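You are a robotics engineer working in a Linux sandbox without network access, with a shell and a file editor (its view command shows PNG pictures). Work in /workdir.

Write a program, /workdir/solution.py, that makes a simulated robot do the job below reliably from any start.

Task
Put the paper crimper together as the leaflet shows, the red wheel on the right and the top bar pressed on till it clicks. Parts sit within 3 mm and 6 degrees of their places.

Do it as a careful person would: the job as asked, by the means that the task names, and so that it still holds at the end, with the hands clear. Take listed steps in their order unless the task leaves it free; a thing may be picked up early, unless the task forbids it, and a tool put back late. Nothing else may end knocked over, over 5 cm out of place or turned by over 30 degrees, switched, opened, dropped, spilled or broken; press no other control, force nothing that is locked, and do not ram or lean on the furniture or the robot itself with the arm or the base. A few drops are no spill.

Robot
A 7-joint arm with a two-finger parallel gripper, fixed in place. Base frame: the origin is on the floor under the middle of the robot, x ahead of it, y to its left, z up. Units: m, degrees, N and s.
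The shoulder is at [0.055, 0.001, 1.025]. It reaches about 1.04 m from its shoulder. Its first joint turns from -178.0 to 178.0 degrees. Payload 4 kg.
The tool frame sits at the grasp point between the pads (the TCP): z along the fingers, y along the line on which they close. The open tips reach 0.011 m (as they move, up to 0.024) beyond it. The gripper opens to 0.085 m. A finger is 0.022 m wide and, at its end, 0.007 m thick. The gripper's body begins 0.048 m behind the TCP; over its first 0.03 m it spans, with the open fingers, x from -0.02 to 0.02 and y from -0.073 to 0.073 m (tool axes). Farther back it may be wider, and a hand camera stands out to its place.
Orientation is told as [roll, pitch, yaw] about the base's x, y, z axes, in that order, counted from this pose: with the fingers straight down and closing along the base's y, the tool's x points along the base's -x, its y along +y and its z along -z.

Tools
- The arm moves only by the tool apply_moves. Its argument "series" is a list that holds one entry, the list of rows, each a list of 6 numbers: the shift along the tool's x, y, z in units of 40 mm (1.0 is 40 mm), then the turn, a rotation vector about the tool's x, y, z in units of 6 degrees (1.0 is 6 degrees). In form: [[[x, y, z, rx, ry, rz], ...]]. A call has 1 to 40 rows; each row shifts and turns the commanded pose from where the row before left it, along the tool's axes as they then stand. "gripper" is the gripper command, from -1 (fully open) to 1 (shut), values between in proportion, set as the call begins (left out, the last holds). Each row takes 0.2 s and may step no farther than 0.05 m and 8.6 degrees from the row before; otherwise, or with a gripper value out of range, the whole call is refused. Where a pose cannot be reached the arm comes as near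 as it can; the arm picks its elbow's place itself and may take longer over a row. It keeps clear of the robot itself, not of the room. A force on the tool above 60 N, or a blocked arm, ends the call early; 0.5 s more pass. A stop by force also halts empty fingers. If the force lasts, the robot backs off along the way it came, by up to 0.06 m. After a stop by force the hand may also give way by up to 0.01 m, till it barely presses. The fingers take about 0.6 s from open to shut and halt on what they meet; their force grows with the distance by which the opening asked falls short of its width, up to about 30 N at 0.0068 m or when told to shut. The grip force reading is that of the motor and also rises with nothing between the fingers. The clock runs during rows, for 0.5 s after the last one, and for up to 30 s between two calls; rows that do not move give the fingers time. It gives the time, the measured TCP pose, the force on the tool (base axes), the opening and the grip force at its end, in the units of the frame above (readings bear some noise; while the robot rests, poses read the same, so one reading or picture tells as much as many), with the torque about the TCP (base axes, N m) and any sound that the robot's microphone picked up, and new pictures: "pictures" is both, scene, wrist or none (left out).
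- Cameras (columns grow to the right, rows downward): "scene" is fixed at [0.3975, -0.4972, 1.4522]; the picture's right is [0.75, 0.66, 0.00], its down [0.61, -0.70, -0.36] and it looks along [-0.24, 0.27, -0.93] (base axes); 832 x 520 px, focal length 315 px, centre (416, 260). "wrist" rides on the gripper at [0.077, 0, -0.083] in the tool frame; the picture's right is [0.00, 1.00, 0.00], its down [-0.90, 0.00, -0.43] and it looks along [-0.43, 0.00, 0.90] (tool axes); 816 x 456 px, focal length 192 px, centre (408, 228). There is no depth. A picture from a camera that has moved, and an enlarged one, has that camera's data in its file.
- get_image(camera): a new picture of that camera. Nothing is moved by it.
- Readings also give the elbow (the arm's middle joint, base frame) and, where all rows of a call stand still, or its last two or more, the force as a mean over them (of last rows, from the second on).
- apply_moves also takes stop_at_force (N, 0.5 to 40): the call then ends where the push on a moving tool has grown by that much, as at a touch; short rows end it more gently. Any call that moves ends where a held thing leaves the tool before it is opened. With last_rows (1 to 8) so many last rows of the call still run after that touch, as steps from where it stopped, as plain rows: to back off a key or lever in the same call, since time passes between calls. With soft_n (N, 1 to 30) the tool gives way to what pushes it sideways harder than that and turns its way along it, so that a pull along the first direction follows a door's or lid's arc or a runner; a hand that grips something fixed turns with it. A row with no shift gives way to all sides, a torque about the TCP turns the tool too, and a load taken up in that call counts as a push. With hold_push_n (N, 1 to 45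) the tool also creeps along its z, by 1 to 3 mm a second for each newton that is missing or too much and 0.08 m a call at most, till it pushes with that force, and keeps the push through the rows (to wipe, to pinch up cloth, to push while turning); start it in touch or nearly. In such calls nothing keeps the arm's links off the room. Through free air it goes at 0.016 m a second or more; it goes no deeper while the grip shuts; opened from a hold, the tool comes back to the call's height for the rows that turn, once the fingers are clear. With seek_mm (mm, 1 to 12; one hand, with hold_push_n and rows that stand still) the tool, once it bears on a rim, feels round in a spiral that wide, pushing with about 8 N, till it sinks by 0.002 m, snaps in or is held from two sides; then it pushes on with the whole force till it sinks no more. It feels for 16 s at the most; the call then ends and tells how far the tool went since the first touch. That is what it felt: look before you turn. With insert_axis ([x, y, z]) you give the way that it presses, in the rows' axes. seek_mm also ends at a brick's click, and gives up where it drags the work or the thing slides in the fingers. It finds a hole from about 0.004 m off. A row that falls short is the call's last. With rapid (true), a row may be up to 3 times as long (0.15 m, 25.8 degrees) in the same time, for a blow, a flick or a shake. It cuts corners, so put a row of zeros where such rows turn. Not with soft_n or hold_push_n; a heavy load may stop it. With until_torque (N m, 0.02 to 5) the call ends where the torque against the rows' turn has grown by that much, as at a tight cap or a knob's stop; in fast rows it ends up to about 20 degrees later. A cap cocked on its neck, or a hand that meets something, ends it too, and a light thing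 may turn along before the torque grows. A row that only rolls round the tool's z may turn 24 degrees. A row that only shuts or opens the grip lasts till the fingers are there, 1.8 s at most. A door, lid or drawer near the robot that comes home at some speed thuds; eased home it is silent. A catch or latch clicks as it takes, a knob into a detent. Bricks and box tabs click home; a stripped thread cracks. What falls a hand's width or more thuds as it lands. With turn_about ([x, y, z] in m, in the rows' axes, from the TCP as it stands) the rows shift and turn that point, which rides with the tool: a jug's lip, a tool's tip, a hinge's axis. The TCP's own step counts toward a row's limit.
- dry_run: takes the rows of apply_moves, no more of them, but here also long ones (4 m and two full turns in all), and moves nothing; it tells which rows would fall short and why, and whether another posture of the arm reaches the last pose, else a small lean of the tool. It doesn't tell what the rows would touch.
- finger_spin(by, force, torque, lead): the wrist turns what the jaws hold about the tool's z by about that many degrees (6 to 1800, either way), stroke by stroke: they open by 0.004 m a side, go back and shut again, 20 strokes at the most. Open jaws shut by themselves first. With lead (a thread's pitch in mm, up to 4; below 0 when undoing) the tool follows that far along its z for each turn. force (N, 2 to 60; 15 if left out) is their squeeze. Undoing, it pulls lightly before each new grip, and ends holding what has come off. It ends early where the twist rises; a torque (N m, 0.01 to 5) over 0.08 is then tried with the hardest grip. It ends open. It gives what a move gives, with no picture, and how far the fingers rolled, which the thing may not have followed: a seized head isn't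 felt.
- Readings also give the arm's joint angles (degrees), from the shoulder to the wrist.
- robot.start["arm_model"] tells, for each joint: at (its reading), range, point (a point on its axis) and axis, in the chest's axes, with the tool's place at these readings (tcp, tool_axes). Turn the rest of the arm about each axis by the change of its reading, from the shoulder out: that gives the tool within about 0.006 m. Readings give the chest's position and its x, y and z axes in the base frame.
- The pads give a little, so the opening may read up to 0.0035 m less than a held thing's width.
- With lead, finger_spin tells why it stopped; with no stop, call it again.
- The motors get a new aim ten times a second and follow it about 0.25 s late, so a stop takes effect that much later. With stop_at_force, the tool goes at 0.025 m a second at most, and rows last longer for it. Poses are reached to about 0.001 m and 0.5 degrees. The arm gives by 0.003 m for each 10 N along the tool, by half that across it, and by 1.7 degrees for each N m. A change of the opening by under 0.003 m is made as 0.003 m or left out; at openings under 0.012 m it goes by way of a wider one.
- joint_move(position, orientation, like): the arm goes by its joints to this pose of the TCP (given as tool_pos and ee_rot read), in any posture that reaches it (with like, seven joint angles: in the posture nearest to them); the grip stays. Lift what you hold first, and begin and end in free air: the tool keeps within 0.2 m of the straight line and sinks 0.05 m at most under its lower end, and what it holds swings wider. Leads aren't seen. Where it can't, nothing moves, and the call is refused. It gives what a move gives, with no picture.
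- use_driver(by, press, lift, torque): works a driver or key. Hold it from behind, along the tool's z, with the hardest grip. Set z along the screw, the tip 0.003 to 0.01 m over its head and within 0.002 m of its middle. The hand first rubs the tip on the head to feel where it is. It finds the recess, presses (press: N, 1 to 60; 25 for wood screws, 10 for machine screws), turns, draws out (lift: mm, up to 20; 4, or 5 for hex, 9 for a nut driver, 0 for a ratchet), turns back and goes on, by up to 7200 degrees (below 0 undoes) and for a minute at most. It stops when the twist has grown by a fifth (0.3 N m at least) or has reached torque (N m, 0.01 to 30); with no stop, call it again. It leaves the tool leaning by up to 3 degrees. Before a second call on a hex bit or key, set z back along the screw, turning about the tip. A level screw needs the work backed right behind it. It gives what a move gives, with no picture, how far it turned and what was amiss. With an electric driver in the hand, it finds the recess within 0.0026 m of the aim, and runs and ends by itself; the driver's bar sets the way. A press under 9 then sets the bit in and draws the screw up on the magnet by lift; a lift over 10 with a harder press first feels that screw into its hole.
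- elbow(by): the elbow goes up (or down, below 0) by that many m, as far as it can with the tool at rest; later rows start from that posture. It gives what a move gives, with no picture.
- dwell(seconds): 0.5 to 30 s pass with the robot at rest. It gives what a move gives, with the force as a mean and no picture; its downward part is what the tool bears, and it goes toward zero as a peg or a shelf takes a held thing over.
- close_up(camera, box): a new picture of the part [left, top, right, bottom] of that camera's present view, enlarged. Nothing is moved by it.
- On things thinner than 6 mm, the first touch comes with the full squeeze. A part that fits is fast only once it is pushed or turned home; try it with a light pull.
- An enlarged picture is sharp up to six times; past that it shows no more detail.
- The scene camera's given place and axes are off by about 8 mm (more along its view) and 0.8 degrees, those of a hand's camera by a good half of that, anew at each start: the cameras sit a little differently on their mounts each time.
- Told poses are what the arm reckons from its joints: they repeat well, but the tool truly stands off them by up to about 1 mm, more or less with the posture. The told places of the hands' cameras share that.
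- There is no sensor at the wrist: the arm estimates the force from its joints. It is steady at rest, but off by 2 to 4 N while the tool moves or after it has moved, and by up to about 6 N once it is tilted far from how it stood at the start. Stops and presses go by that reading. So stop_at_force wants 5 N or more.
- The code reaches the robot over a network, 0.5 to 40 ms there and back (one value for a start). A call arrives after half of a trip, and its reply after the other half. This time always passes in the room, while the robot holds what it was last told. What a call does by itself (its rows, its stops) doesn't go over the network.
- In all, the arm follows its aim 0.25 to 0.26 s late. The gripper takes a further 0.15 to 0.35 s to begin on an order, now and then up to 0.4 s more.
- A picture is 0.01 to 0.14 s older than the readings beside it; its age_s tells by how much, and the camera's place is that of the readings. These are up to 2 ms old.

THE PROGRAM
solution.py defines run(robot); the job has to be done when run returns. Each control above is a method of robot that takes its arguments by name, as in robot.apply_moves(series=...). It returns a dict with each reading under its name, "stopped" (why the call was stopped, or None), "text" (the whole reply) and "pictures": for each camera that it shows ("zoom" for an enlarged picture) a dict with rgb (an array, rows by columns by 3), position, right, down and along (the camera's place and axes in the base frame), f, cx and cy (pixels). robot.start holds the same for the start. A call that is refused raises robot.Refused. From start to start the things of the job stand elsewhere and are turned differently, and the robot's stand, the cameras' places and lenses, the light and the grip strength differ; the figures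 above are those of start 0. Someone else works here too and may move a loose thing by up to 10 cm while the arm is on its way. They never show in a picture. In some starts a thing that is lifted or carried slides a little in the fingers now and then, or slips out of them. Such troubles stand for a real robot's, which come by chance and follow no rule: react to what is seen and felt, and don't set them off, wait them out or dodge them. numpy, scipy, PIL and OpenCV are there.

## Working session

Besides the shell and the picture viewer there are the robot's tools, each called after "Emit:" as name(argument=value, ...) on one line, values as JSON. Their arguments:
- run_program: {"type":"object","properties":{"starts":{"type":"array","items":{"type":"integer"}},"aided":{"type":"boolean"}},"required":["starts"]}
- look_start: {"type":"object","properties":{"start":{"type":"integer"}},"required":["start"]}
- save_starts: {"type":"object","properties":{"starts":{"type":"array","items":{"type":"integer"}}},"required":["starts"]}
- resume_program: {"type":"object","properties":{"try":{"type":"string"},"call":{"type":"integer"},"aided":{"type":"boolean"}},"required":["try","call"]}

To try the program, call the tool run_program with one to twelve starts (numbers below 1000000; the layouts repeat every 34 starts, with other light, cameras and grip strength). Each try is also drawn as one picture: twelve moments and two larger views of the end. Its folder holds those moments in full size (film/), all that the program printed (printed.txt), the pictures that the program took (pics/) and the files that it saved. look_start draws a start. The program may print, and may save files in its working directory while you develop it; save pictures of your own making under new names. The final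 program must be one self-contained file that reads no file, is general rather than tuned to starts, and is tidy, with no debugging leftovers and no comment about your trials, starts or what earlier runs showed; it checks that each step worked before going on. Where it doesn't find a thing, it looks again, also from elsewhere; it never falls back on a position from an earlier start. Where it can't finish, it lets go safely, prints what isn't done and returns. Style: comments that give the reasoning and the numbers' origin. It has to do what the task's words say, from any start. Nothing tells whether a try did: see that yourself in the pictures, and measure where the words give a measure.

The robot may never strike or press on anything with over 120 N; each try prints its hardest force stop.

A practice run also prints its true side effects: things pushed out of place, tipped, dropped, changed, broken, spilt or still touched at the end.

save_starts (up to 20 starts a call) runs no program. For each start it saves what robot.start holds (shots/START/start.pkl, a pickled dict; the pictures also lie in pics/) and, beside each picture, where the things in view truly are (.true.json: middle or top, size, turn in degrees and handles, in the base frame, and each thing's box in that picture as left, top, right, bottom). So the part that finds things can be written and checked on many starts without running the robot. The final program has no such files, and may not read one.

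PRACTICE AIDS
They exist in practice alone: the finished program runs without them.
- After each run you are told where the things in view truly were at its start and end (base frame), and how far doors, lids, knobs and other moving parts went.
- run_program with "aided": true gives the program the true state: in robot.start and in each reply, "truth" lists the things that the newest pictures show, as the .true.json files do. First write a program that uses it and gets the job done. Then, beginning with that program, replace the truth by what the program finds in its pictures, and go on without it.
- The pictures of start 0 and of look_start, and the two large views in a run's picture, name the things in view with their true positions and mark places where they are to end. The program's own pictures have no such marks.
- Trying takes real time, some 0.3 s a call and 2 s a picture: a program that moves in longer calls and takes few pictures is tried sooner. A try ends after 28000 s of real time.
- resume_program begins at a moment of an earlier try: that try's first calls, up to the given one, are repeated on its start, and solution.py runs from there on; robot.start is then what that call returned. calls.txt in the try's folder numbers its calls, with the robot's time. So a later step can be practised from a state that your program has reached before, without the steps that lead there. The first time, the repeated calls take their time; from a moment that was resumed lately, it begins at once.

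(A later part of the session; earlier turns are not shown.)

```bash
cd /workdir; sed -n 1,420p solution.py
```

```text
"""Puts the paper crimper together as its leaflet shows.

The hand's camera finds the frame and the parts by fitting their shapes to the edges in its pictures. In the leaflet's
order, each part is then gripped, measured in the fingers, lowered till it touches, and looked at in its seat; the
top bar is pressed till it clicks. A part that has been moved, or has slipped out, is sought anew and set upright.

The file goes from the bottom up: poses, shapes, fitting, finding, the arm, the table, planning, the job.
"""

import collections
import contextlib
import functools
import itertools
import re

import cv2
import numpy as np
from scipy import ndimage
from scipy.optimize import least_squares
from scipy.spatial import ConvexHull, cKDTree
from scipy.spatial.transform import Rotation

MM = 0.001
UP = np.array([0.0, 0.0, 1.0])


# ---------------------------------------------------------------------------
# Poses are 4 x 4 matrices, in metres; angles are degrees unless they are fitted.
# ---------------------------------------------------------------------------

def rot(axis, degrees):
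    return Rotation.from_euler(axis, degrees, degrees=True).as_matrix()


def pose(p=(0, 0, 0), R=None):
    T = np.eye(4)
    T[:3, 3] = p
    if R is not None:
        T[:3, :3] = R
    return T


def inv(T):
    return pose(-T[:3, :3].T @ T[:3, 3], T[:3, :3].T)


def apply(T, points):
    return np.asarray(points, float) @ T[:3, :3].T + T[:3, 3]


def shifted(T, by):
    return pose(by) @ T


def raised(T, by):
    return shifted(T, by * UP)


def nudged(T, step):
    """T shifted by step[:3] and turned by the rotation vector step[3:], both in its own axes."""
    return T @ pose(step[:3], Rotation.from_rotvec(step[3:]).as_matrix())


def difference(A, B):
    """The step that nudges A to B."""
    D = inv(A) @ B
    return np.r_[D[:3, 3], Rotation.from_matrix(D[:3, :3]).as_rotvec()]


def angle_between(A, B):
    return np.degrees(np.linalg.norm(difference(A, B)[3:]))


def distance(A, B):
    return np.linalg.norm(A[:3, 3] - B[:3, 3])


def unit(v):
    return v / np.maximum(np.linalg.norm(v, axis=-1, keepdims=True), 1e-12)


def heading(v):
    return np.degrees(np.arctan2(v[1], v[0]))


def wrap(degrees):
    return (degrees + 180.0) % 360.0 - 180.0


# ---------------------------------------------------------------------------
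# Shapes: unions of convex pieces, given in millimetres.
# ---------------------------------------------------------------------------

def box(x, y, z):
    return np.array(list(itertools.product(x, y, z)), float)


def stack(*levels):
    """A convex piece through level rectangles (x range, y range, z)."""
    return np.vstack([box(x, y, [z]) for x, y, z in levels])


def round_piece(axis, at, *profile, sides=24):
    """A convex piece turned about an axis (0, 1 or 2) through `at`; profile: (place along it, radius)."""
    a = np.arange(sides) * 2 * np.pi / sides
    rings = [np.c_[np.full(sides, s), r * np.cos(a), r * np.sin(a)] for s, r in profile]
    return np.roll(np.vstack(rings), axis, axis=1) + at


class Shape:
    """Holds the faces of the pieces (for hiding and clearance) and points on their edges (for fitting)."""

    def __init__(self, pieces, holes=(), lines=(), spacing=1.5):
        self.pieces = [np.asarray(p, float) * MM for p in pieces]
        self.corners = np.vstack(self.pieces)
        self.planes, edges = [], []
        for piece in self.pieces:
            hull = ConvexHull(piece)
            self.planes.append(np.unique(hull.equations.round(7), axis=0))
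            for i, k in itertools.product(range(len(hull.simplices)), range(3)):
                j = hull.neighbors[i, k]
                n1, n2 = hull.equations[i, :3], hull.equations[j, :3]
                if j > i and n1 @ n2 < 0.9999:
                    edges.append((*piece[np.delete(hull.simplices[i], k)], n1, n2))
        self.spheres = [(p.mean(0), np.linalg.norm(p - p.mean(0), axis=1).max()) for p in self.pieces]
        P, T, N1, N2 = self._sample(edges, spacing * MM)
        # Where another piece carries a face on, or covers the edge, nothing shows.
        e = 0.15 * MM
        out = unit(N1 + N2)
        over1 = unit(N2 - N1 * np.sum(N1 * N2, 1, keepdims=True))
        over2 = unit(N1 - N2 * np.sum(N1 * N2, 1, keepdims=True))
        seam = ((self.depth(P + 2 * e * over1 - e * N1) < 0) & (self.depth(P + 2 * e * over1 + e * N1) > 0)
                | (self.depth(P + 2 * e * over2 - e * N2) < 0) & (self.depth(P + 2 * e * over2 + e * N2) > 0))
        buried = ((self.depth(P + e * out) < 0) & (self.depth(P + e * (N1 - 0.3 * N2)) < 0)
                  & (self.depth(P + e * (N2 - 0.3 * N1)) < 0))
        # A bend of under 20 degrees is a facet of something round: it shows only as an outline.
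        sharp = np.sum(N1 * N2, 1) < np.cos(np.radians(20))
        keep = ~(seam & sharp) & ~buried
        P, T, N1, N2, self.sharp = P[keep], T[keep], N1[keep], N2[keep], sharp[keep]
        # Rims of holes and printed lines lie in a face.
        drawn = [(np.array(a) * MM, np.array(b) * MM, np.array(n, float), np.array(n, float)) for a, b, n in lines]
        for centre, radius, side in holes:
            ring = round_piece(2, centre, (0, radius), sides=32) * MM
            drawn += [(a, b, side * UP, side * UP) for a, b in zip(ring, np.roll(ring, 1, axis=0))]
        if drawn:
            more = self._sample(drawn, spacing * MM)
            P, T, N1, N2 = (np.vstack(pair) for pair in zip((P, T, N1, N2), more))
            self.sharp = np.r_[self.sharp, np.ones(len(more[0]), bool)]
        self.P, self.T, self.N1, self.N2 = P, T, N1, N2

    @staticmethod
    def _sample(edges, spacing):
        out = []
        for a, b, n1, n2 in edges:
            count = max(1, int(round(np.linalg.norm(b - a) / spacing)))
            s = (np.arange(count)[:, None] + 0.5) / count
            out.append(np.c_[a + s * (b - a), np.tile(np.r_[unit(b - a), n1, n2], (count, 1))])
        return np.split(np.vstack(out), 4, axis=1)

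    def depth(self, points):
        """About how far the points lie outside the shape (below 0: inside)."""
        return np.min([(points @ pl[:, :3].T + pl[:, 3]).max(1) for pl in self.planes], axis=0)

    def skin(self):
        """Points all over the faces, 4 mm apart at most: closer than the pins are thick."""
        points = []
        for piece in self.pieces:
            for a, b, c in piece[ConvexHull(piece).simplices]:
                n = int(np.ceil(max(np.linalg.norm(e) for e in (a - b, b - c, c - a)) / (2 * MM)))
                i, j = np.triu_indices(n + 1)
                points.append(a + np.outer(i, b - a) / n + np.outer(j - i, c - a) / n)
        points = np.vstack(points)
        _, first = np.unique(np.floor(points / (3.5 * MM)), axis=0, return_index=True)
        return np.vstack([self.corners, points[first]])

    def clearance(self, points, enough):
        """The least distance of the points from the shape, or `enough` if none is nearer."""
        least = enough
        points = points[np.all((points > self.corners.min(0) - enough) & (points < self.corners.max(0) + enough), 1)]
        for piece, planes in zip(self.pieces, self.planes):
            near = points[np.all((points > piece.min(0) - enough) & (points < piece.max(0) + enough), 1)]
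            if len(near):
                least = min(least, (near @ planes[:, :3].T + planes[:, 3]).max(1).min())
        return least

    def apart(self, other, T):
        """At least how far this one-piece shape is from another that lies at T in its axes."""
        outside = apply(T, other.corners) @ self.planes[0][:, :3].T + self.planes[0][:, 3]
        starts = np.cumsum([0] + [len(piece) for piece in other.pieces[:-1]])
        return np.minimum.reduceat(outside, starts).max(1).min()

    def hides(self, points, eye):
        """Which of the lines from the points to the eye pass through the shape."""
        hidden = np.zeros(len(points), bool)
        rays = unit(points - eye)
        for planes, (centre, radius) in zip(self.planes, self.spheres):
            near = np.flatnonzero(~hidden & (np.linalg.norm(np.cross(rays, centre - eye), axis=1) < radius))
            start = points[near] @ planes[:, :3].T + planes[:, 3] + 0.03 * MM
            rate = planes[:, :3] @ eye + planes[:, 3] + 0.03 * MM - start
            t = -start / np.where(np.abs(rate) < 1e-12, 1e-12, rate)
            enter = np.where(rate < 0, t, 0).max(1)
            leave = np.where(rate >= 0, t, 1).min(1)
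            hidden[near] = np.maximum(enter, 0) < np.minimum(leave, 1)
        return hidden

    def facing(self, eye):
        """Indices of the edge points that show from the eye (in the shape's axes)."""
        to_eye = unit(eye - self.P)
        f1, f2 = np.sum(self.N1 * to_eye, 1), np.sum(self.N2 * to_eye, 1)
        shows = np.where(self.sharp, (f1 > 0) | (f2 > 0), f1 * f2 < 0)
        # An edge seen end on has no direction in the picture.
        index = np.flatnonzero(shows & (np.abs(np.sum(self.T * to_eye, 1)) < 0.97))
        return index[~self.hides(self.P[index] + 0.2 * MM * to_eye[index], eye)]

    def is_crease(self, index, eye):
        """Which of these edge points have both their faces turned to the eye."""
        N1, N2, to_eye = self.N1[index], self.N2[index], eye - self.P[index]
        return (np.sum(N1 * to_eye, 1) > 0) & (np.sum(N2 * to_eye, 1) > 0) & (np.sum(N1 * N2, 1) < 0.99)


def hidden_by(things, points, eye):
    """Which of the points lie behind any of the (shape, pose) pairs, seen from the eye."""
    hidden = np.zeros(len(points), bool)
    for shape, T in things:
        back = inv(T)
        hidden |= shape.hides(apply(back, points), apply(back, eye))
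    return hidden


# ---------------------------------------------------------------------------
# The kit, measured in enlarged pictures (mm).  The frame's axes: x to the right
# and y to the back as the leaflet draws it, z up from the table, the origin
# midway between the slots.  Every part has the same axes when it is in place.
# ---------------------------------------------------------------------------

SIDES = (-1, 1)
SLOT_X = 56.0           # middle of an upright
SLOT_FLOOR = 29.2
UPRIGHT_TOP = 88.5
PIN_TOP = 101.5         # the two pins for the bar
POST_Y = -48.0          # the two posts for the feed plate
POST_TOP = 38.0
POST_PIN_TOP = 45.6


def frame_shape():
    pieces = [box((-65.6, 65.6), (-77.6, 39.6), (0, 8))]
    for s in SIDES:
        x = s * np.array([50.0, 62.0])
        pieces.append(box(x, (-5.4, 5.4), (8, SLOT_FLOOR)))
        for t in SIDES:
            # The prongs' 2 mm chamfers lead the axles and the blocks in.
            y = t * np.array([5.4, 24.0])
            pieces.append(stack((x, y, 8), (x, y, UPRIGHT_TOP - 2), (x + (2 * s, -2 * s), y + (2 * t, 0), UPRIGHT_TOP)))
        pieces += [round_piece(2, (s * SLOT_X, -s * 15.5, 0), (UPRIGHT_TOP, 3), (PIN_TOP - 1.2, 3), (PIN_TOP, 1.8)),
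                   round_piece(2, (s * 22, POST_Y, 0), (8, 7), (POST_TOP, 7)),
                   round_piece(2, (s * 22, POST_Y, 0), (POST_TOP, 3), (POST_PIN_TOP - 1.2, 3), (POST_PIN_TOP, 1.8))]
        pieces += [round_piece(2, (s * 52, y, 0), (8, 4), (10, 4)) for y in (-67, 32)]
    return Shape(pieces)


def roller_shape(wheel):
    """The origin is the middle of the barrel, whose flutes stand a little proud of the 24 mm that the pads feel."""
    at = np.zeros(3)
    pieces = [round_piece(0, at, (-45, 12.7), (45, 12.7)),
              round_piece(0, at, (-49.2, 5.3), (-47.1, 7.3), (-45, 8.2), (45, 8.2), (47.1, 7.3), (49.2, 5.3)),
              round_piece(0, at, (-62.5, 5), (70.5 if wheel else 62.5, 5))]
    if wheel:
        pieces.append(round_piece(0, at, (70.5, 21.8), (83.5, 21.8)))
    return Shape(pieces)


def block_shape():
    """A web that runs in the slot and two flanges that straddle the upright; the origin is under the web."""
    x, y = (-6.3, 6.3), (-10, 10)
    pieces = [stack((x, (-3.7, 3.7), 0), (x, (-5, 5), 1.3), (x, (-5, 5), 24.9))]
    for s in SIDES:
        flange = s * np.array([6.3, 9.4])
        pieces.append(stack((flange + (1.5 * s, 0), y, 4.1), (flange, y, 5.9), (flange, y, 24.9)))
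    return Shape(pieces, spacing=0.7)


def plate_shape():
    holes = [((s * 22, 0, z), 3.5, side) for s in SIDES for z, side in ((8, 1), (0, -1))]
    return Shape([box((-46, 46), (-25, 25), (0, 8)), box((-46, -37.5), (-24.9, 24.9), (8, 21))], holes)


def bar_shape():
    holes = [((s * SLOT_X, -s * 15.5, z), 3.5, side) for s in SIDES for z, side in ((12, 1), (0, -1))]
    return Shape([box((-68, 68), (-22, 22), (0, 12))], holes)


REST_AXLE_Z = 27.0      # height of a roller's axis in the wooden rest
REST_AXLE_Y = 32.0


def rest_shape():
    pieces = [box((-59, 59), (-46, 46), (0, 4))]
    for s in SIDES:
        x = (s * 51, s * 59)
        pieces.append(box(x, (-46, 46), (4, 21.5)))
        for t, u in itertools.product(SIDES, SIDES):
            wide, narrow = t * REST_AXLE_Y + u * np.array([[5.5, 12], [8, 12]])
            pieces.append(stack((x, wide, 21.5), (x, wide, 25), (x, narrow, 28)))
    return Shape(pieces)


class Kind:
    """A kind of loose thing.

    colours:  the colour maps that cover it; the first one shows its `mark` (a point, and a width in mm).
    stances:  how it can lie, as poses over the table's top; the usual one first.
    pinches:  (cost, closing axis, middle between the pads, width, how far the tips go past that middle), in mm.
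    twofold:  whether half a turn about its z leaves it the same.
    rolls:    whether any turn about its x does.
    """

    def __init__(self, name, shape, colours, mark, stances, pinches=(), twofold=False, rolls=False, count=1):
        self.name, self.shape, self.colours, self.pinches = name, shape, colours, pinches
        self.mark, self.mark_width = np.array(mark[0]) * MM, mark[1] * MM
        self.twofold, self.rolls, self.count = twofold, rolls, count
        self.stances = [T if T.shape == (4, 4) else pose(-UP * (shape.corners @ T[2]).min(), T) for T in stances]

    def tilts(self):
        """Every way that it can lean, about 25 degrees apart; a roller can only raise an end."""
        if self.rolls:
            return [rot("y", a) for a in range(-60, 61, 10)]
        turn, tilts = 180 if self.twofold else 360, []
        for tilt in np.arange(0, 181, 22.5):
            count = max(1, round(turn / 22.5 * np.sin(np.radians(tilt))))
            tilts += [rot("x", tilt) @ rot("z", a) for a in np.linspace(0, turn, count, endpoint=False)]
        return tilts


LEVEL, IN_REST = np.eye(3), pose((0, 0, REST_AXLE_Z * MM))
ACROSS_BARREL = [(0.6 * abs(x), 1, (x, 0, 0), 24, 10) for x in (0, -15, 15, -28, 28)]

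# On the table the wheel, 10 mm higher than the barrel and 120 mm from its far end, tilts its roller by 4.7 degrees.
RED_ROLLER = Kind("red-wheeled roller", roller_shape(True), ("red", "steel"), ((77, 0, 0), 12),
                  [IN_REST, rot("y", -4.7)], ACROSS_BARREL, rolls=True)
PLAIN_ROLLER = Kind("plain roller", roller_shape(False), ("steel",), ((0, 0, 0), 22),
                    [IN_REST, LEVEL], ACROSS_BARREL, twofold=True, rolls=True)
REST = Kind("roller rest", rest_shape(), ("wood",), ((0, 0, 4), 40), [LEVEL], twofold=True)
# Upside down the plate lies on its fence, 13 mm high and 83 mm from the far end: 9 degrees.
PLATE = Kind("feed plate", plate_shape(), ("wood",), ((0, 0, 8), 45),
             [LEVEL, rot("y", 9) @ rot("x", 180), rot("x", 90), rot("x", -90), rot("y", -90)],
             [(0, 0, (-41.75, 0, 14.5), 8.5, 4.5), (8, 1, (-10, 0, 4), 50, 2), (16, 1, (20, 0, 4), 50, 2),
              (24, 2, (0, 0, 4), 8, 0)])
BLOCK = Kind("bearing block", block_shape(), ("brass", "glare"), ((0, 0, 12), 16),
             [LEVEL, rot("x", 180), rot("x", 90), rot("y", 90)],
             [(4 * abs(y), 0, (0, y, 14.4), 18.7, 2 - abs(y) / 3) for y in (0, -6, 6)]
             + [(8, 1, (0, 0, 14.4), 20, 2), (30, 1, (0, 0, 18), 20, 1), (16, 2, (0, 0, 12.4), 24.9, 5)],
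             twofold=True, count=2)
BAR = Kind("top bar", bar_shape(), ("narrow black", "black"), ((0, 0, 12), 40),
           [LEVEL, rot("x", 180), rot("x", 90), rot("y", 90)],
           [(0.6 * abs(x), 1, (x, 0, 6), 44, 4) for x in (0, -20, 20, -45, 45)] + [(10, 2, (0, 0, 6), 12, 0)],
           twofold=True)
# Things are sought in this order, and each is masked out before the next: the later ones look like the earlier.
KINDS = (RED_ROLLER, PLAIN_ROLLER, REST, PLATE, BLOCK, BAR)

Step = collections.namedtuple("Step", "kind seat hover leans")


def step(kind, seat, hover, leans=(0,)):
    """`hover` is the height at which the part clears what it goes onto by 8 mm.

    `leans` are turns about its x that the fit allows: they let the arm reach a far frame.
    """
    return Step(kind, pose(np.array(seat) * MM), (hover - seat[2]) * MM, leans)


# The leaflet's steps. The axles (radius 5) lie on the slots' floors, the upper roller on the lower one,
# the blocks on the upper axle.
STEPS = (step(RED_ROLLER, (0, 0, SLOT_FLOOR + 5), UPRIGHT_TOP + 13, range(-36, 37, 6)),
         step(PLAIN_ROLLER, (0, 0, SLOT_FLOOR + 29), UPRIGHT_TOP + 13, range(-36, 37, 6)),
         step(BLOCK, (-SLOT_X, 0, SLOT_FLOOR + 34), UPRIGHT_TOP + 8),
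         step(BLOCK, (SLOT_X, 0, SLOT_FLOOR + 34), UPRIGHT_TOP + 8),
         step(PLATE, (0, POST_Y, POST_TOP), POST_PIN_TOP + 8),
         step(BAR, (0, 0, UPRIGHT_TOP), PIN_TOP + 8, (0, 2.5, -2.5)))

FRAME = frame_shape()
# The leaflets stand in a row behind the work and lean back by 22 degrees; the origin is the right end of their foot.
LEAFLETS = Shape([stack(*[((-1500, 0), (y, 300), z) for y, z in ((0, -10), (0, 0), (121, 300))])], spacing=500)


# ---------------------------------------------------------------------------
# The hand, in tool axes (mm): the task's figures, the rest measured in side views.
# ---------------------------------------------------------------------------

FULL_GAP = 0.085


def tip_reach(gap):
    """How far the tips stand beyond the TCP (m): 11 mm when open, then they swing out on links of 57.5 mm."""
    return 0.011 + np.sqrt(0.0575 ** 2 - (0.037 - (FULL_GAP - gap) / 2) ** 2) - 0.044


def link(half_width, side, radius, *joints):
    a = np.arange(8) * np.pi / 4
    ring = radius * np.c_[np.cos(a), np.sin(a)]
    return np.array([(x, side * y, z) for x in (-half_width, half_width) for j in joints for y, z in ring + j])


@functools.lru_cache(maxsize=None)
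def hand_shape(gap_mm, whole):
    g, tip = gap_mm / 2, tip_reach(gap_mm * MM) / MM
    crank = 0.8 * (1 - gap_mm * MM / FULL_GAP)
    crank_end = (30.6 + 31.5 * np.cos(crank) + 4.1 * np.sin(crank), -83.5 + 31.5 * np.sin(crank) - 4.1 * np.cos(crank))
    knuckle, heel = (g + 7.7, tip - 44.5), (g + 25.7, tip - 51)
    pieces = []
    for s in SIDES:
        pieces += [box((-11, 11), (s * g, s * (g + 7)), (tip - 37.5, tip)),
                   box((-7.5, 7.5), (s * (g + 7), s * (g + 14)), (tip - 37.5, tip - 5))]
    for s in SIDES:
        pieces += [link(19.5, s, 6.5, (13.2, -77.5), knuckle), link(13.5, s, 7.5, knuckle, heel),
                   link(13.5, s, 7.5, heel, crank_end), link(7, s, 7.5, crank_end, (30.6, -83.5))]
    pieces.append(stack(((-15, 15), (-42, 42), -98), ((-15, 15), (-42, 42), -78), ((-15, 15), (-25, 25), -56),
                        ((-8, 8), (-18, 18), -48)))
    if whole:
```

Emit:
run_program(starts=[58,59,60,61,62,63,64,65,66,67,68,69])

```text
start 58: the program ran to its end; ended at 249 s after 122 calls; force stops 0; side effects: none; picture: runs/027_start58/film.png
truly, at the start (base frame, m): red-wheeled roller middle [0.353, 0.393, 0.767], turned 109.0 degrees; plain fluted roller middle [0.387, 0.448, 0.767], turned 91.0 degrees; bearing block middle [0.512, 0.18, 0.752], turned -176.0 degrees; bearing block middle [0.429, 0.53, 0.752], turned -158.0 degrees; feed plate middle [0.547, 0.276, 0.75], turned 16.0 degrees; top bar middle [0.686, 0.177, 0.746], turned 107.0 degrees; door middle [0.334, -0.475, 0.999], turned to 0.0 degrees (shut 0.0, open 100.0)
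truly, at the end (base frame, m): red-wheeled roller middle [0.533, 0.39, 0.774], turned -135.0 degrees; plain fluted roller middle [0.524, 0.397, 0.798], turned 45.0 degrees; bearing block middle [0.565, 0.358, 0.815], turned 135.0 degrees; bearing block middle [0.485, 0.437, 0.815], turned 135.0 degrees; feed plate middle [0.491, 0.363, 0.788], turned -45.0 degrees; top bar middle [0.525, 0.397, 0.834], turned 135.0 degrees; crimper leaflet middle [0.634, 0.505, 0.88], turned -45.0 degrees; roller rest middle [0.366, 0.424, 0.754], turned -41.0 degrees; spindle middle [0.142, 0.603, 0.764], turned -45.0 degrees
truly, parts that move: door turns from 0 (shut) to 100 (open) degrees: 0 at the start, 0 to 0 on the way, 0 at the end
The crimper is put together, and the top bar has clicked.

start 59: the program ran to its end; ended at 304 s after 139 calls; force stops 0; side effects: none; picture: runs/027_start59/film.png
truly, at the start (base frame, m): red-wheeled roller middle [0.355, 0.51, 0.767], turned 94.0 degrees; plain fluted roller middle [0.402, 0.556, 0.767], turned 76.0 degrees; bearing block middle [0.416, 0.293, 0.752], turned 41.0 degrees; bearing block middle [0.614, 0.274, 0.752], turned -166.0 degrees; feed plate middle [0.535, 0.219, 0.75], turned -58.0 degrees; top bar middle [0.822, 0.221, 0.746], turned 22.0 degrees
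truly, at the end (base frame, m): red-wheeled roller middle [0.568, 0.354, 0.774], turned 45.0 degrees; plain fluted roller middle [0.56, 0.362, 0.798], turned -135.0 degrees; bearing block middle [0.52, 0.402, 0.815], turned 135.0 degrees; bearing block middle [0.6, 0.322, 0.815], turned -45.0 degrees; feed plate middle [0.527, 0.328, 0.788], turned -45.0 degrees; top bar middle [0.56, 0.362, 0.834], turned -45.0 degrees; crimper leaflet middle [0.667, 0.469, 0.88], turned -45.0 degrees; roller rest middle [0.376, 0.538, 0.754], turned -55.0 degrees
The crimper is put together, and the top bar has clicked.

start 60: the program ran to its end; ended at 261 s after 132 calls; force stops 0; side effects: none; picture: runs/027_start60/film.png
truly, at the start (base frame, m): red-wheeled roller middle [0.306, 0.527, 0.767], turned 80.0 degrees; plain fluted roller middle [0.363, 0.559, 0.767], turned 62.0 degrees; bearing block middle [0.42, 0.421, 0.752], turned -171.0 degrees; bearing block middle [0.612, 0.367, 0.752], turned 8.0 degrees; feed plate middle [0.585, 0.245, 0.75], turned -148.0 degrees; top bar middle [0.759, 0.303, 0.746], turned 142.0 degrees
truly, at the end (base frame, m): red-wheeled roller middle [0.532, 0.46, 0.774], turned 45.0 degrees; plain fluted roller middle [0.524, 0.468, 0.798], turned -135.0 degrees; bearing block middle [0.485, 0.508, 0.815], turned 135.0 degrees; bearing block middle [0.565, 0.428, 0.815], turned -45.0 degrees; feed plate middle [0.491, 0.435, 0.788], turned -45.0 degrees; top bar middle [0.525, 0.468, 0.834], turned -45.0 degrees; crimper leaflet middle [0.582, 0.629, 0.88], turned -44.0 degrees; roller rest middle [0.332, 0.548, 0.754], turned -70.0 degrees; spindle middle [0.142, 0.674, 0.764], turned -45.0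 degrees
The crimper is put together, and the top bar has clicked.

start 61: the program ran to its end; ended at 312 s after 155 calls; force stops 0; side effects: none; picture: runs/027_start61/film.png
truly, at the start (base frame, m): red-wheeled roller middle [0.343, 0.447, 0.767], turned 120.0 degrees; plain fluted roller middle [0.365, 0.508, 0.767], turned 103.0 degrees; bearing block middle [0.663, 0.266, 0.752], turned 6.0 degrees; bearing block middle [0.497, 0.419, 0.752], turned -39.0 degrees; feed plate middle [0.539, 0.195, 0.75], turned 155.0 degrees; top bar middle [0.676, 0.177, 0.746], turned -43.0 degrees
truly, at the end (base frame, m): red-wheeled roller middle [0.567, 0.354, 0.774], turned 45.0 degrees; plain fluted roller middle [0.56, 0.363, 0.798], turned -135.0 degrees; bearing block middle [0.52, 0.402, 0.815], turned -45.0 degrees; bearing block middle [0.599, 0.322, 0.815], turned -45.0 degrees; feed plate middle [0.526, 0.328, 0.788], turned -45.0 degrees; top bar middle [0.56, 0.362, 0.834], turned -45.0 degrees; crimper leaflet middle [0.677, 0.462, 0.88], turned -45.0 degrees; roller rest middle [0.349, 0.479, 0.754], turned -29.0 degrees; spindle middle [0.178, 0.568, 0.764], turned -45.0 degrees; spindle rest middle [0.182, 0.564, 0.752], turned -45.0 degrees
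The crimper is put together, and the top bar has clicked.

start 62: the program ran to its end; ended at 310 s after 141 calls; force stops 0; side effects: none; picture: runs/027_start62/film.png
truly, at the start (base frame, m): red-wheeled roller middle [0.41, 0.41, 0.767], turned 107.0 degrees; plain fluted roller middle [0.446, 0.464, 0.767], turned 89.0 degrees; bearing block middle [0.37, 0.582, 0.752], turned 12.0 degrees; bearing block middle [0.498, 0.231, 0.752], turned -69.0 degrees; feed plate middle [0.709, 0.177, 0.75], turned -152.0 degrees; top bar middle [0.845, 0.264, 0.746], turned -83.0 degrees
truly, at the end (base frame, m): red-wheeled roller middle [0.603, 0.389, 0.774], turned 45.0 degrees; plain fluted roller middle [0.596, 0.398, 0.798], turned -135.0 degrees; bearing block middle [0.635, 0.358, 0.815], turned -45.0 degrees; bearing block middle [0.556, 0.437, 0.815], turned -45.0 degrees; feed plate middle [0.562, 0.364, 0.788], turned -45.0 degrees; top bar middle [0.595, 0.397, 0.834], turned -45.0 degrees; crimper leaflet middle [0.634, 0.542, 0.88], turned -44.0 degrees; roller rest middle [0.424, 0.441, 0.754], turned -44.0 degrees; spindle middle [0.213, 0.603, 0.764], turned -45.0 degrees
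The crimper is put together, and the top bar has clicked.

start 63: the program ran to its end; ended at 291 s after 148 calls; force stops 0; side effects: none; picture: runs/027_start63/film.png
truly, at the start (base frame, m): red-wheeled roller middle [0.377, 0.404, 0.767], turned -135.0 degrees; plain fluted roller middle [0.41, 0.46, 0.767], turned -130.0 degrees; bearing block middle [0.468, 0.526, 0.752], turned 157.0 degrees; bearing block middle [0.448, 0.316, 0.752], turned -62.0 degrees; feed plate middle [0.57, 0.267, 0.75], turned -24.0 degrees; top bar middle [0.649, 0.31, 0.746], turned 127.0 degrees; roller rest middle [0.39, 0.436, 0.754], turned -40.0 degrees
truly, at the end (base frame, m): red-wheeled roller middle [0.567, 0.425, 0.774], turned 45.0 degrees; plain fluted roller middle [0.56, 0.433, 0.798], turned -135.0 degrees; bearing block middle [0.521, 0.472, 0.815], turned 135.0 degrees; bearing block middle [0.599, 0.393, 0.815], turned -45.0 degrees; feed plate middle [0.526, 0.399, 0.788], turned -45.0 degrees; top bar middle [0.56, 0.433, 0.834], turned -45.0 degrees; crimper leaflet middle [0.681, 0.515, 0.88], turned -47.0 degrees; roller rest middle [0.39, 0.437, 0.754], turned -40.0 degrees; spindle middle [0.178, 0.639, 0.764], turned -45.0 degrees
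The crimper is put together, and the top bar has clicked.

start 64: the program ran to its end; ended at 277 s after 152 calls; force stops 0; side effects: none; picture: runs/027_start64/film.png
truly, at the start (base frame, m): red-wheeled roller middle [0.257, 0.497, 0.767], turned 73.0 degrees; plain fluted roller middle [0.316, 0.522, 0.767], turned 55.0 degrees; bearing block middle [0.558, 0.127, 0.752], turned 14.0 degrees; bearing block middle [0.4, 0.309, 0.752], turned 14.0 degrees; feed plate middle [0.525, 0.329, 0.75], turned 45.0 degrees; top bar middle [0.598, 0.219, 0.746], turned -85.0 degrees; roller rest middle [0.285, 0.514, 0.754], turned -76.0 degrees; crimper leaflet middle [0.596, 0.539, 0.88], turned -45.0 degrees
truly, at the end (base frame, m): red-wheeled roller middle [0.497, 0.425, 0.774], turned 45.0 degrees; plain fluted roller middle [0.489, 0.433, 0.798], turned -135.0 degrees; bearing block middle [0.529, 0.393, 0.815], turned -45.0 degrees; bearing block middle [0.45, 0.472, 0.815], turned -45.0 degrees; feed plate middle [0.456, 0.399, 0.788], turned -45.0 degrees; top bar middle [0.489, 0.433, 0.834], turned -45.0 degrees; crimper leaflet middle [0.596, 0.539, 0.88], turned -45.0 degrees; roller rest middle [0.285, 0.514, 0.754], turned -77.0 degrees; spindle middle [0.107, 0.639, 0.764], turned -45.0 degrees
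The crimper is put together, and the top bar has clicked.

start 65: the program ran to its end; ended at 293 s after 153 calls; force stops 0; side effects: none; picture: runs/027_start65/film.png
truly, at the start (base frame, m): red-wheeled roller middle [0.285, 0.599, 0.767], turned 141.0 degrees; plain fluted roller middle [0.284, 0.664, 0.767], turned 123.0 degrees; bearing block middle [0.384, 0.371, 0.752], turned 58.0 degrees; bearing block middle [0.343, 0.47, 0.752], turned 97.0 degrees; feed plate middle [0.524, 0.281, 0.75], turned -127.0 degrees; top bar middle [0.576, 0.372, 0.746], turned -43.0 degrees
truly, at the end (base frame, m): red-wheeled roller middle [0.497, 0.496, 0.774], turned -135.0 degrees; plain fluted roller middle [0.489, 0.503, 0.798], turned 45.0 degrees; bearing block middle [0.529, 0.464, 0.815], turned 135.0 degrees; bearing block middle [0.45, 0.543, 0.815], turned 135.0 degrees; feed plate middle [0.456, 0.47, 0.788], turned -45.0 degrees; top bar middle [0.489, 0.503, 0.834], turned 135.0 degrees; crimper leaflet middle [0.607, 0.58, 0.88], turned -46.0 degrees; roller rest middle [0.279, 0.632, 0.754], turned -9.0 degrees; spindle middle [0.107, 0.709, 0.764], turned -45.0 degrees; spindle rest middle [0.111, 0.705, 0.752], turned -45.0 degrees
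The crimper is put together, and the top bar has clicked.

start 66: the program ran to its end; ended at 215 s after 117 calls; force stops 0; side effects: none; picture: runs/027_start66/film.png
truly, at the start (base frame, m): red-wheeled roller middle [0.262, 0.535, 0.767], turned 99.0 degrees; plain fluted roller middle [0.304, 0.584, 0.767], turned 81.0 degrees; bearing block middle [0.445, 0.556, 0.752], turned -12.0 degrees; bearing block middle [0.639, 0.298, 0.752], turned 138.0 degrees; feed plate middle [0.651, 0.195, 0.75], turned -13.0 degrees; top bar middle [0.521, 0.326, 0.746], turned -134.0 degrees
truly, at the end (base frame, m): red-wheeled roller middle [0.532, 0.461, 0.774], turned 45.0 degrees; plain fluted roller middle [0.524, 0.468, 0.798], turned -135.0 degrees; bearing block middle [0.485, 0.508, 0.815], turned -45.0 degrees; bearing block middle [0.564, 0.429, 0.815], turned 135.0 degrees; feed plate middle [0.491, 0.434, 0.788], turned -45.0 degrees; top bar middle [0.525, 0.468, 0.834], turned -45.0 degrees; crimper leaflet middle [0.659, 0.515, 0.88], turned -48.0 degrees; roller rest middle [0.279, 0.563, 0.754], turned -51.0 degrees
The crimper is put together, and the top bar has clicked.

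start 67: the program ran to its end; ended at 264 s after 135 calls; force stops 0; side effects: none; picture: runs/027_start67/film.png
truly, at the start (base frame, m): red-wheeled roller middle [0.294, 0.568, 0.767], turned 119.0 degrees; plain fluted roller middle [0.318, 0.629, 0.767], turned 101.0 degrees; bearing block middle [0.393, 0.515, 0.752], turned -20.0 degrees; bearing block middle [0.411, 0.44, 0.752], turned -33.0 degrees; feed plate middle [0.487, 0.311, 0.75], turned -19.0 degrees; top bar middle [0.628, 0.371, 0.746], turned -52.0 degrees
truly, at the end (base frame, m): red-wheeled roller middle [0.532, 0.461, 0.774], turned -135.0 degrees; plain fluted roller middle [0.525, 0.468, 0.798], turned 45.0 degrees; bearing block middle [0.485, 0.508, 0.815], turned -45.0 degrees; bearing block middle [0.565, 0.428, 0.815], turned -45.0 degrees; feed plate middle [0.491, 0.434, 0.788], turned -45.0 degrees; top bar middle [0.525, 0.468, 0.834], turned -45.0 degrees; crimper leaflet middle [0.615, 0.593, 0.88], turned -46.0 degrees; roller rest middle [0.301, 0.601, 0.754], turned -30.0 degrees; spindle middle [0.142, 0.674, 0.764], turned -45.0 degrees
The crimper is put together, and the top bar has clicked.

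start 68: the program ran to its end; ended at 733 s after 282 calls; force stops 0; side effects: none; picture: runs/027_start68/film.png
truly, at the start (base frame, m): red-wheeled roller middle [0.525, -0.308, 0.767], turned 23.0 degrees; plain fluted roller middle [0.583, -0.338, 0.767], turned 5.0 degrees; bearing block middle [0.547, -0.467, 0.752], turned 80.0 degrees; bearing block middle [0.257, -0.597, 0.752], turned -118.0 degrees; feed plate middle [0.325, -0.504, 0.75], turned 77.0 degrees; top bar middle [0.222, -0.664, 0.746], turned -47.0 degrees; roller rest middle [0.557, -0.319, 0.754], turned -127.0 degrees; crimper leaflet middle [0.586, -0.617, 0.88], turned -135.0 degrees
truly, at the end (base frame, m): red-wheeled roller middle [0.461, -0.531, 0.774], turned -45.0 degrees; plain fluted roller middle [0.468, -0.524, 0.798], turned 135.0 degrees; bearing block middle [0.508, -0.485, 0.815], turned 45.0 degrees; bearing block middle [0.429, -0.564, 0.815], turned 45.0 degrees; feed plate middle [0.435, -0.49, 0.788], turned -136.0 degrees; top bar middle [0.468, -0.524, 0.834], turned -135.0 degrees; crimper leaflet middle [0.586, -0.617, 0.88], turned -135.0 degrees; roller rest middle [0.557, -0.319, 0.754], turned -127.0 degrees; spindle middle [0.674, -0.142, 0.764], turned -135.0 degrees
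The crimper is put together, and the top bar has clicked.

start 69: the program ran to its end; ended at 342 s after 153 calls; force stops 0; side effects: none; picture: runs/027_start69/film.png
truly, at the start (base frame, m): red-wheeled roller middle [0.374, 0.452, 0.767], turned 74.0 degrees; plain fluted roller middle [0.434, 0.478, 0.767], turned 56.0 degrees; bearing block middle [0.489, 0.303, 0.752], turned -149.0 degrees; bearing block middle [0.737, 0.138, 0.752], turned 34.0 degrees; feed plate middle [0.527, 0.222, 0.75], turned -30.0 degrees; top bar middle [0.722, 0.234, 0.746], turned -42.0 degrees; roller rest middle [0.403, 0.47, 0.754], turned -75.0 degrees; spindle middle [0.213, 0.533, 0.764], turned -45.0 degrees; spindle rest middle [0.217, 0.528, 0.752], turned -45.0 degrees; crimper leaflet middle [0.702, 0.433, 0.88], turned -45.0 degrees; dispenser stand middle [0.214, 0.681, 0.772], turned -45.0 degrees
truly, at the end (base frame, m): red-wheeled roller middle [0.603, 0.32, 0.774], turned -135.0 degrees; plain fluted roller middle [0.595, 0.326, 0.798], turned 45.0 degrees; bearing block middle [0.555, 0.366, 0.815], turned 135.0 degrees; bearing block middle [0.635, 0.287, 0.815], turned 135.0 degrees; feed plate middle [0.562, 0.293, 0.788], turned -45.0 degrees; top bar middle [0.595, 0.327, 0.834], turned 135.0 degrees; crimper leaflet middle [0.702, 0.433, 0.88], turned -45.0 degrees; roller rest middle [0.403, 0.47, 0.754], turned -75.0 degrees; spindle middle [0.213, 0.533, 0.764], turned -45.0 degrees
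The crimper is put together, and the top bar has clicked.
```

```bash
cd /workdir; ls runs/027_start68; head -c 1500 runs/027_start68/calls.txt; echo; for d in runs/027_start*; do echo $d $(grep -c -i "left the tool" $d/calls.txt) $(grep -c -i "thud" $d/calls.txt) $(grep -c -i -E "snap|click" $d/calls.txt); done
```

```text
calls.txt
film
film.png
pics
printed.txt
solution.py
1 7.4 s joint_move
2 7.4 s close_up
3 8.6 s get_image
4 13.2 s apply_moves
5 13.3 s close_up
6 16.9 s apply_moves
7 16.9 s close_up
8 20.6 s apply_moves
9 22.9 s joint_move
10 22.9 s close_up
11 27.4 s apply_moves
12 27.4 s close_up
13 30.6 s apply_moves
14 30.6 s close_up
15 50.2 s apply_moves
16 53.1 s joint_move
17 53.2 s close_up
18 55.2 s apply_moves
19 57.1 s apply_moves
20 57.1 s close_up
21 58.9 s apply_moves
22 60.9 s apply_moves
23 64.0 s apply_moves
24 64.0 s close_up
25 70.2 s apply_moves
26 70.3 s close_up
27 71.3 s apply_moves
28 75.9 s apply_moves
29 76.8 s apply_moves
30 78.7 s apply_moves
31 78.7 s close_up
32 85.4 s apply_moves
33 88.3 s joint_move
34 88.3 s close_up
35 90.5 s apply_moves
36 92.5 s apply_moves
37 92.5 s close_up
38 94.7 s apply_moves
39 96.4 s apply_moves
40 102.7 s apply_moves
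41 102.7 s close_up
42 108.5 s apply_moves
43 108.5 s close_up
44 114.2 s apply_moves
45 117.5 s apply_moves
46 118.6 s apply_moves
47 120.1 s apply_moves
48 120.1 s close_up
49 124.9 s apply_moves
50 124.9 s close_up
51 126.4 s apply_moves
52 128.3 s apply_moves
53 128.4 s close_up
54 129.7 s apply_moves
55 131.6 s apply_moves
56 133.4 s apply_moves
57 134.1 s apply_moves
58 135.1 s apply_moves
59 138.8 s apply_moves
60 138.8 s close_up
61 142.0 s apply_moves
62 142.0 s close_up
63 155.2 s apply_moves
64 157.4 s joint_move
65 157.4 s close_up
66 159.6 s apply_moves
67 159.6 s close_up
68 163.1 s apply_moves
69 163.1 s close_up
70 172.0 s apply_moves
71 172.1 s close_
runs/027_start58 0 0 0
runs/027_start59 0 0 0
runs/027_start60 0 0 0
runs/027_start61 0 0 0
runs/027_start62 0 0 0
runs/027_start63 0 0 0
runs/027_start64 0 0 0
runs/027_start65 0 0 0
runs/027_start66 0 0 0
runs/027_start67 0 0 0
runs/027_start68 0 0 0
runs/027_start69 0 0 0
```

View /workdir/runs/027_start68/film.png

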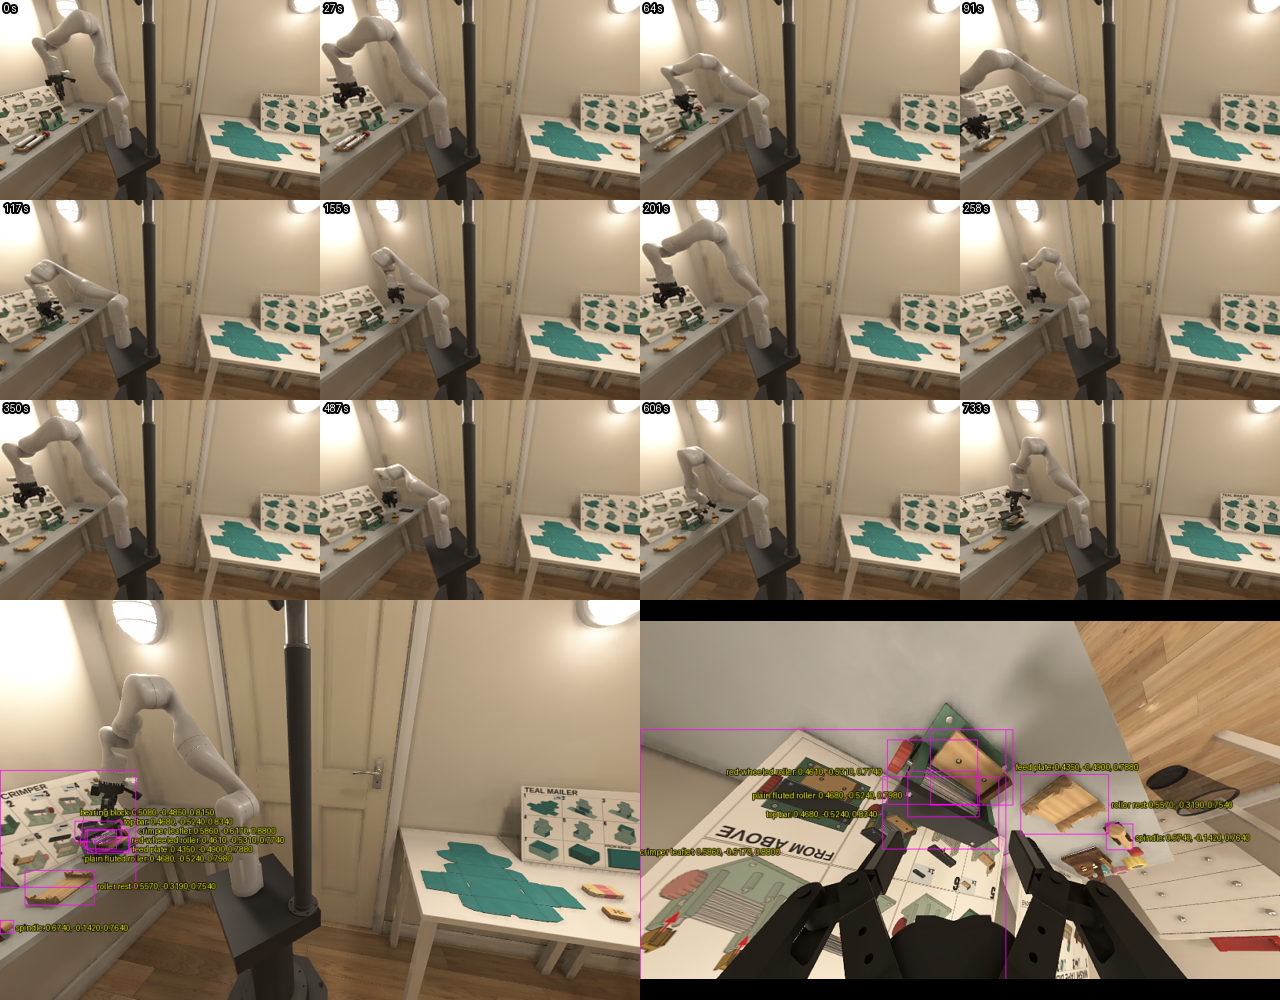

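```bash
cd /workdir; cmp solution.py runs/027_start68/solution.py && echo same file; ls runs/027_start68/pics | grep png | tr '\n' ' '; echo; cat runs/027_start68/calls.txt | sed -n 60,282p | awk '{printf "%s:%s:%s ", $1,$2,substr($4,1,5)}'; echo; cat tile.py
```

```text
same file
000_scene.png 000_wrist.png 003_zoom.png 004_wrist.png 007_zoom.png 009_zoom.png 013_zoom.png 016_zoom.png 018_zoom.png 022_zoom.png 026_zoom.png 031_zoom.png 034_zoom.png 040_zoom.png 044_zoom.png 048_zoom.png 054_zoom.png 057_zoom.png 063_zoom.png 066_zoom.png 069_zoom.png 078_zoom.png 080_zoom.png 084_zoom.png 086_zoom.png 088_zoom.png 091_zoom.png 093_zoom.png 095_zoom.png 098_zoom.png 101_zoom.png 108_zoom.png 110_zoom.png 113_zoom.png 115_zoom.png 119_zoom.png 124_zoom.png 127_zoom.png 130_zoom.png 133_zoom.png 136_zoom.png 140_zoom.png 142_zoom.png 148_zoom.png 150_zoom.png 153_zoom.png 158_zoom.png 160_zoom.png 169_zoom.png 171_zoom.png 173_zoom.png 175_zoom.png 178_zoom.png 181_zoom.png 184_zoom.png 189_zoom.png 191_zoom.png 195_zoom.png 198_zoom.png 200_zoom.png 203_zoom.png 206_zoom.png 212_zoom.png 214_zoom.png 216_zoom.png 218_zoom.png 221_zoom.png 223_zoom.png 225_zoom.png 228_zoom.png 231_zoom.png 235_zoom.png 237_zoom.png 244_zoom.png 247_zoom.png 251_zoom.png 253_zoom.png 259_zoom.png 262_zoom.png 267_zoom.png 269_zoom.png 274_zoom.png 277_zoom.png 280_zoom.png 284_zoom.png 286_zoom.png 293_zoom.png 295_zoom.png 298_zoom.png 302_zoom.png 304_zoom.png 309_zoom.png 318_zoom.png 322_zoom.png 
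60:138.8:close 61:142.0:apply 62:142.0:close 63:155.2:apply 64:157.4:joint 65:157.4:close 66:159.6:apply 67:159.6:close 68:163.1:apply 69:163.1:close 70:172.0:apply 71:172.1:close 72:174.2:apply 73:174.2:close 74:177.8:apply 75:177.8:close 76:188.0:apply 77:188.0:close 78:189.5:apply 79:191.4:apply 80:191.5:close 81:192.8:apply 82:194.3:apply 83:195.0:apply 84:196.5:apply 85:200.8:apply 86:200.8:close 87:204.0:apply 88:204.0:close 89:218.0:apply 90:218.0:close 91:223.4:apply 92:223.4:close 93:227.3:apply 94:229.5:joint 95:229.5:close 96:242.7:apply 97:243.4:apply 98:246.2:joint 99:246.2:close 100:251.6:apply 101:253.8:joint 102:253.8:close 103:257.8:apply 104:257.8:close 105:292.1:apply 106:292.1:close 107:293.6:apply 108:295.8:apply 109:295.8:close 110:297.1:apply 111:299.0:apply 112:301.6:apply 113:301.6:close 114:302.9:apply 115:302.9:close 116:304.0:apply 117:306.7:apply 118:307.9:apply 119:309.4:apply 120:309.4:close 121:315.6:apply 122:315.6:close 123:317.1:apply 124:319.0:apply 125:319.0:close 126:320.3:apply 127:322.3:apply 128:327.8:apply 129:327.9:close 130:329.1:apply 131:329.1:close 132:329.9:apply 133:335.7:apply 134:339.6:apply 135:341.2:apply 136:343.1:apply 137:344.8:apply 138:350.2:apply 139:350.2:close 140:353.3:apply 141:353.3:close 142:364.6:apply 143:364.6:close 144:366.7:apply 145:366.8:close 146:370.3:apply 147:370.3:close 148:404.8:apply 149:404.9:close 150:406.4:apply 151:408.3:apply 152:408.3:close 153:409.8:apply 154:411.1:apply 155:413.8:apply 156:419.4:apply 157:419.4:close 158:422.5:apply 159:422.5:close 160:436.2:apply 161:438.6:joint 162:438.6:close 163:444.0:apply 164:446.2:joint 165:446.2:close 166:450.2:apply 167:450.2:close 168:486.9:apply 169:486.9:close 170:488.6:apply 171:490.7:apply 172:490.8:close 173:492.2:apply 174:493.7:apply 175:494.4:apply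 176:496.1:apply 177:500.5:apply 178:500.5:close 179:503.6:apply 180:503.7:close 181:506.6:apply 182:506.6:close 183:511.4:apply 184:511.4:close 185:531.7:apply 186:531.7:close 187:535.5:apply 188:535.5:close 189:539.2:apply 190:539.3:close 191:575.2:apply 192:575.2:close 193:576.9:apply 194:578.8:apply 195:578.8:close 196:580.1:apply 197:582.1:apply 198:583.6:apply 199:583.6:close 200:588.8:apply 201:588.8:close 202:593.7:apply 203:595.8:apply 204:596.9:apply 205:598.6:apply 206:606.2:apply 207:606.3:close 208:608.0:apply 209:609.9:apply 210:609.9:close 211:611.2:apply 212:613.0:apply 213:619.4:apply 214:619.5:close 215:620.7:apply 216:620.7:close 217:621.8:apply 218:623.8:apply 219:625.0:apply 220:626.9:apply 221:631.5:apply 222:631.5:close 223:633.0:apply 224:634.9:apply 225:634.9:close 226:636.2:apply 227:638.0:apply 228:640.3:apply 229:640.3:close 230:641.6:apply 231:641.6:close 232:642.7:apply 233:645.5:apply 234:646.7:apply 235:648.2:apply 236:648.2:close 237:653.6:apply 238:655.6:joint 239:655.6:close 240:657.2:apply 241:659.3:apply 242:659.3:close 243:660.6:apply 244:662.5:apply 245:668.2:apply 246:668.2:close 247:669.6:apply 248:669.6:close 249:670.7:apply 250:672.4:apply 251:674.6:apply 252:675.8:apply 253:677.3:apply 254:677.3:close 255:681.3:apply 256:681.4:close 257:683.1:apply 258:685.0:apply 259:685.0:close 260:686.9:apply 261:688.8:apply 262:692.5:apply 263:692.5:close 264:693.8:apply 265:693.9:close 266:695.0:apply 267:697.2:apply 268:698.3:apply 269:699.8:apply 270:699.8:close 271:701.1:apply 272:701.8:apply 273:708.0:apply 274:709.3:apply 275:710.6:apply 276:718.2:apply 277:720.4:joint 278:720.4:close 279:729.4:apply 280:730.3:apply 281:732.5:joint 282:732.5:close 
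import sys,cv2,numpy as np
def tile(files,out,cols=2,scale=1):
    ims=[cv2.imread(f) if isinstance(f,str) else f for f in files]
    h=max(i.shape[0] for i in ims);w=max(i.shape[1] for i in ims)
    ims=[cv2.copyMakeBorder(i,0,h-i.shape[0],0,w-i.shape[1],0) for i in ims]
    while len(ims)%cols: ims.append(np.zeros_like(ims[0]))
    M=np.vstack([np.hstack(ims[i:i+cols]) for i in range(0,len(ims),cols)])
    if scale!=1: M=cv2.resize(M,None,fx=scale,fy=scale,interpolation=cv2.INTER_AREA)
    cv2.imwrite(out,M)
if __name__=='__main__': tile(sys.argv[4:],sys.argv[1],int(sys.argv[2]),float(sys.argv[3]))
```

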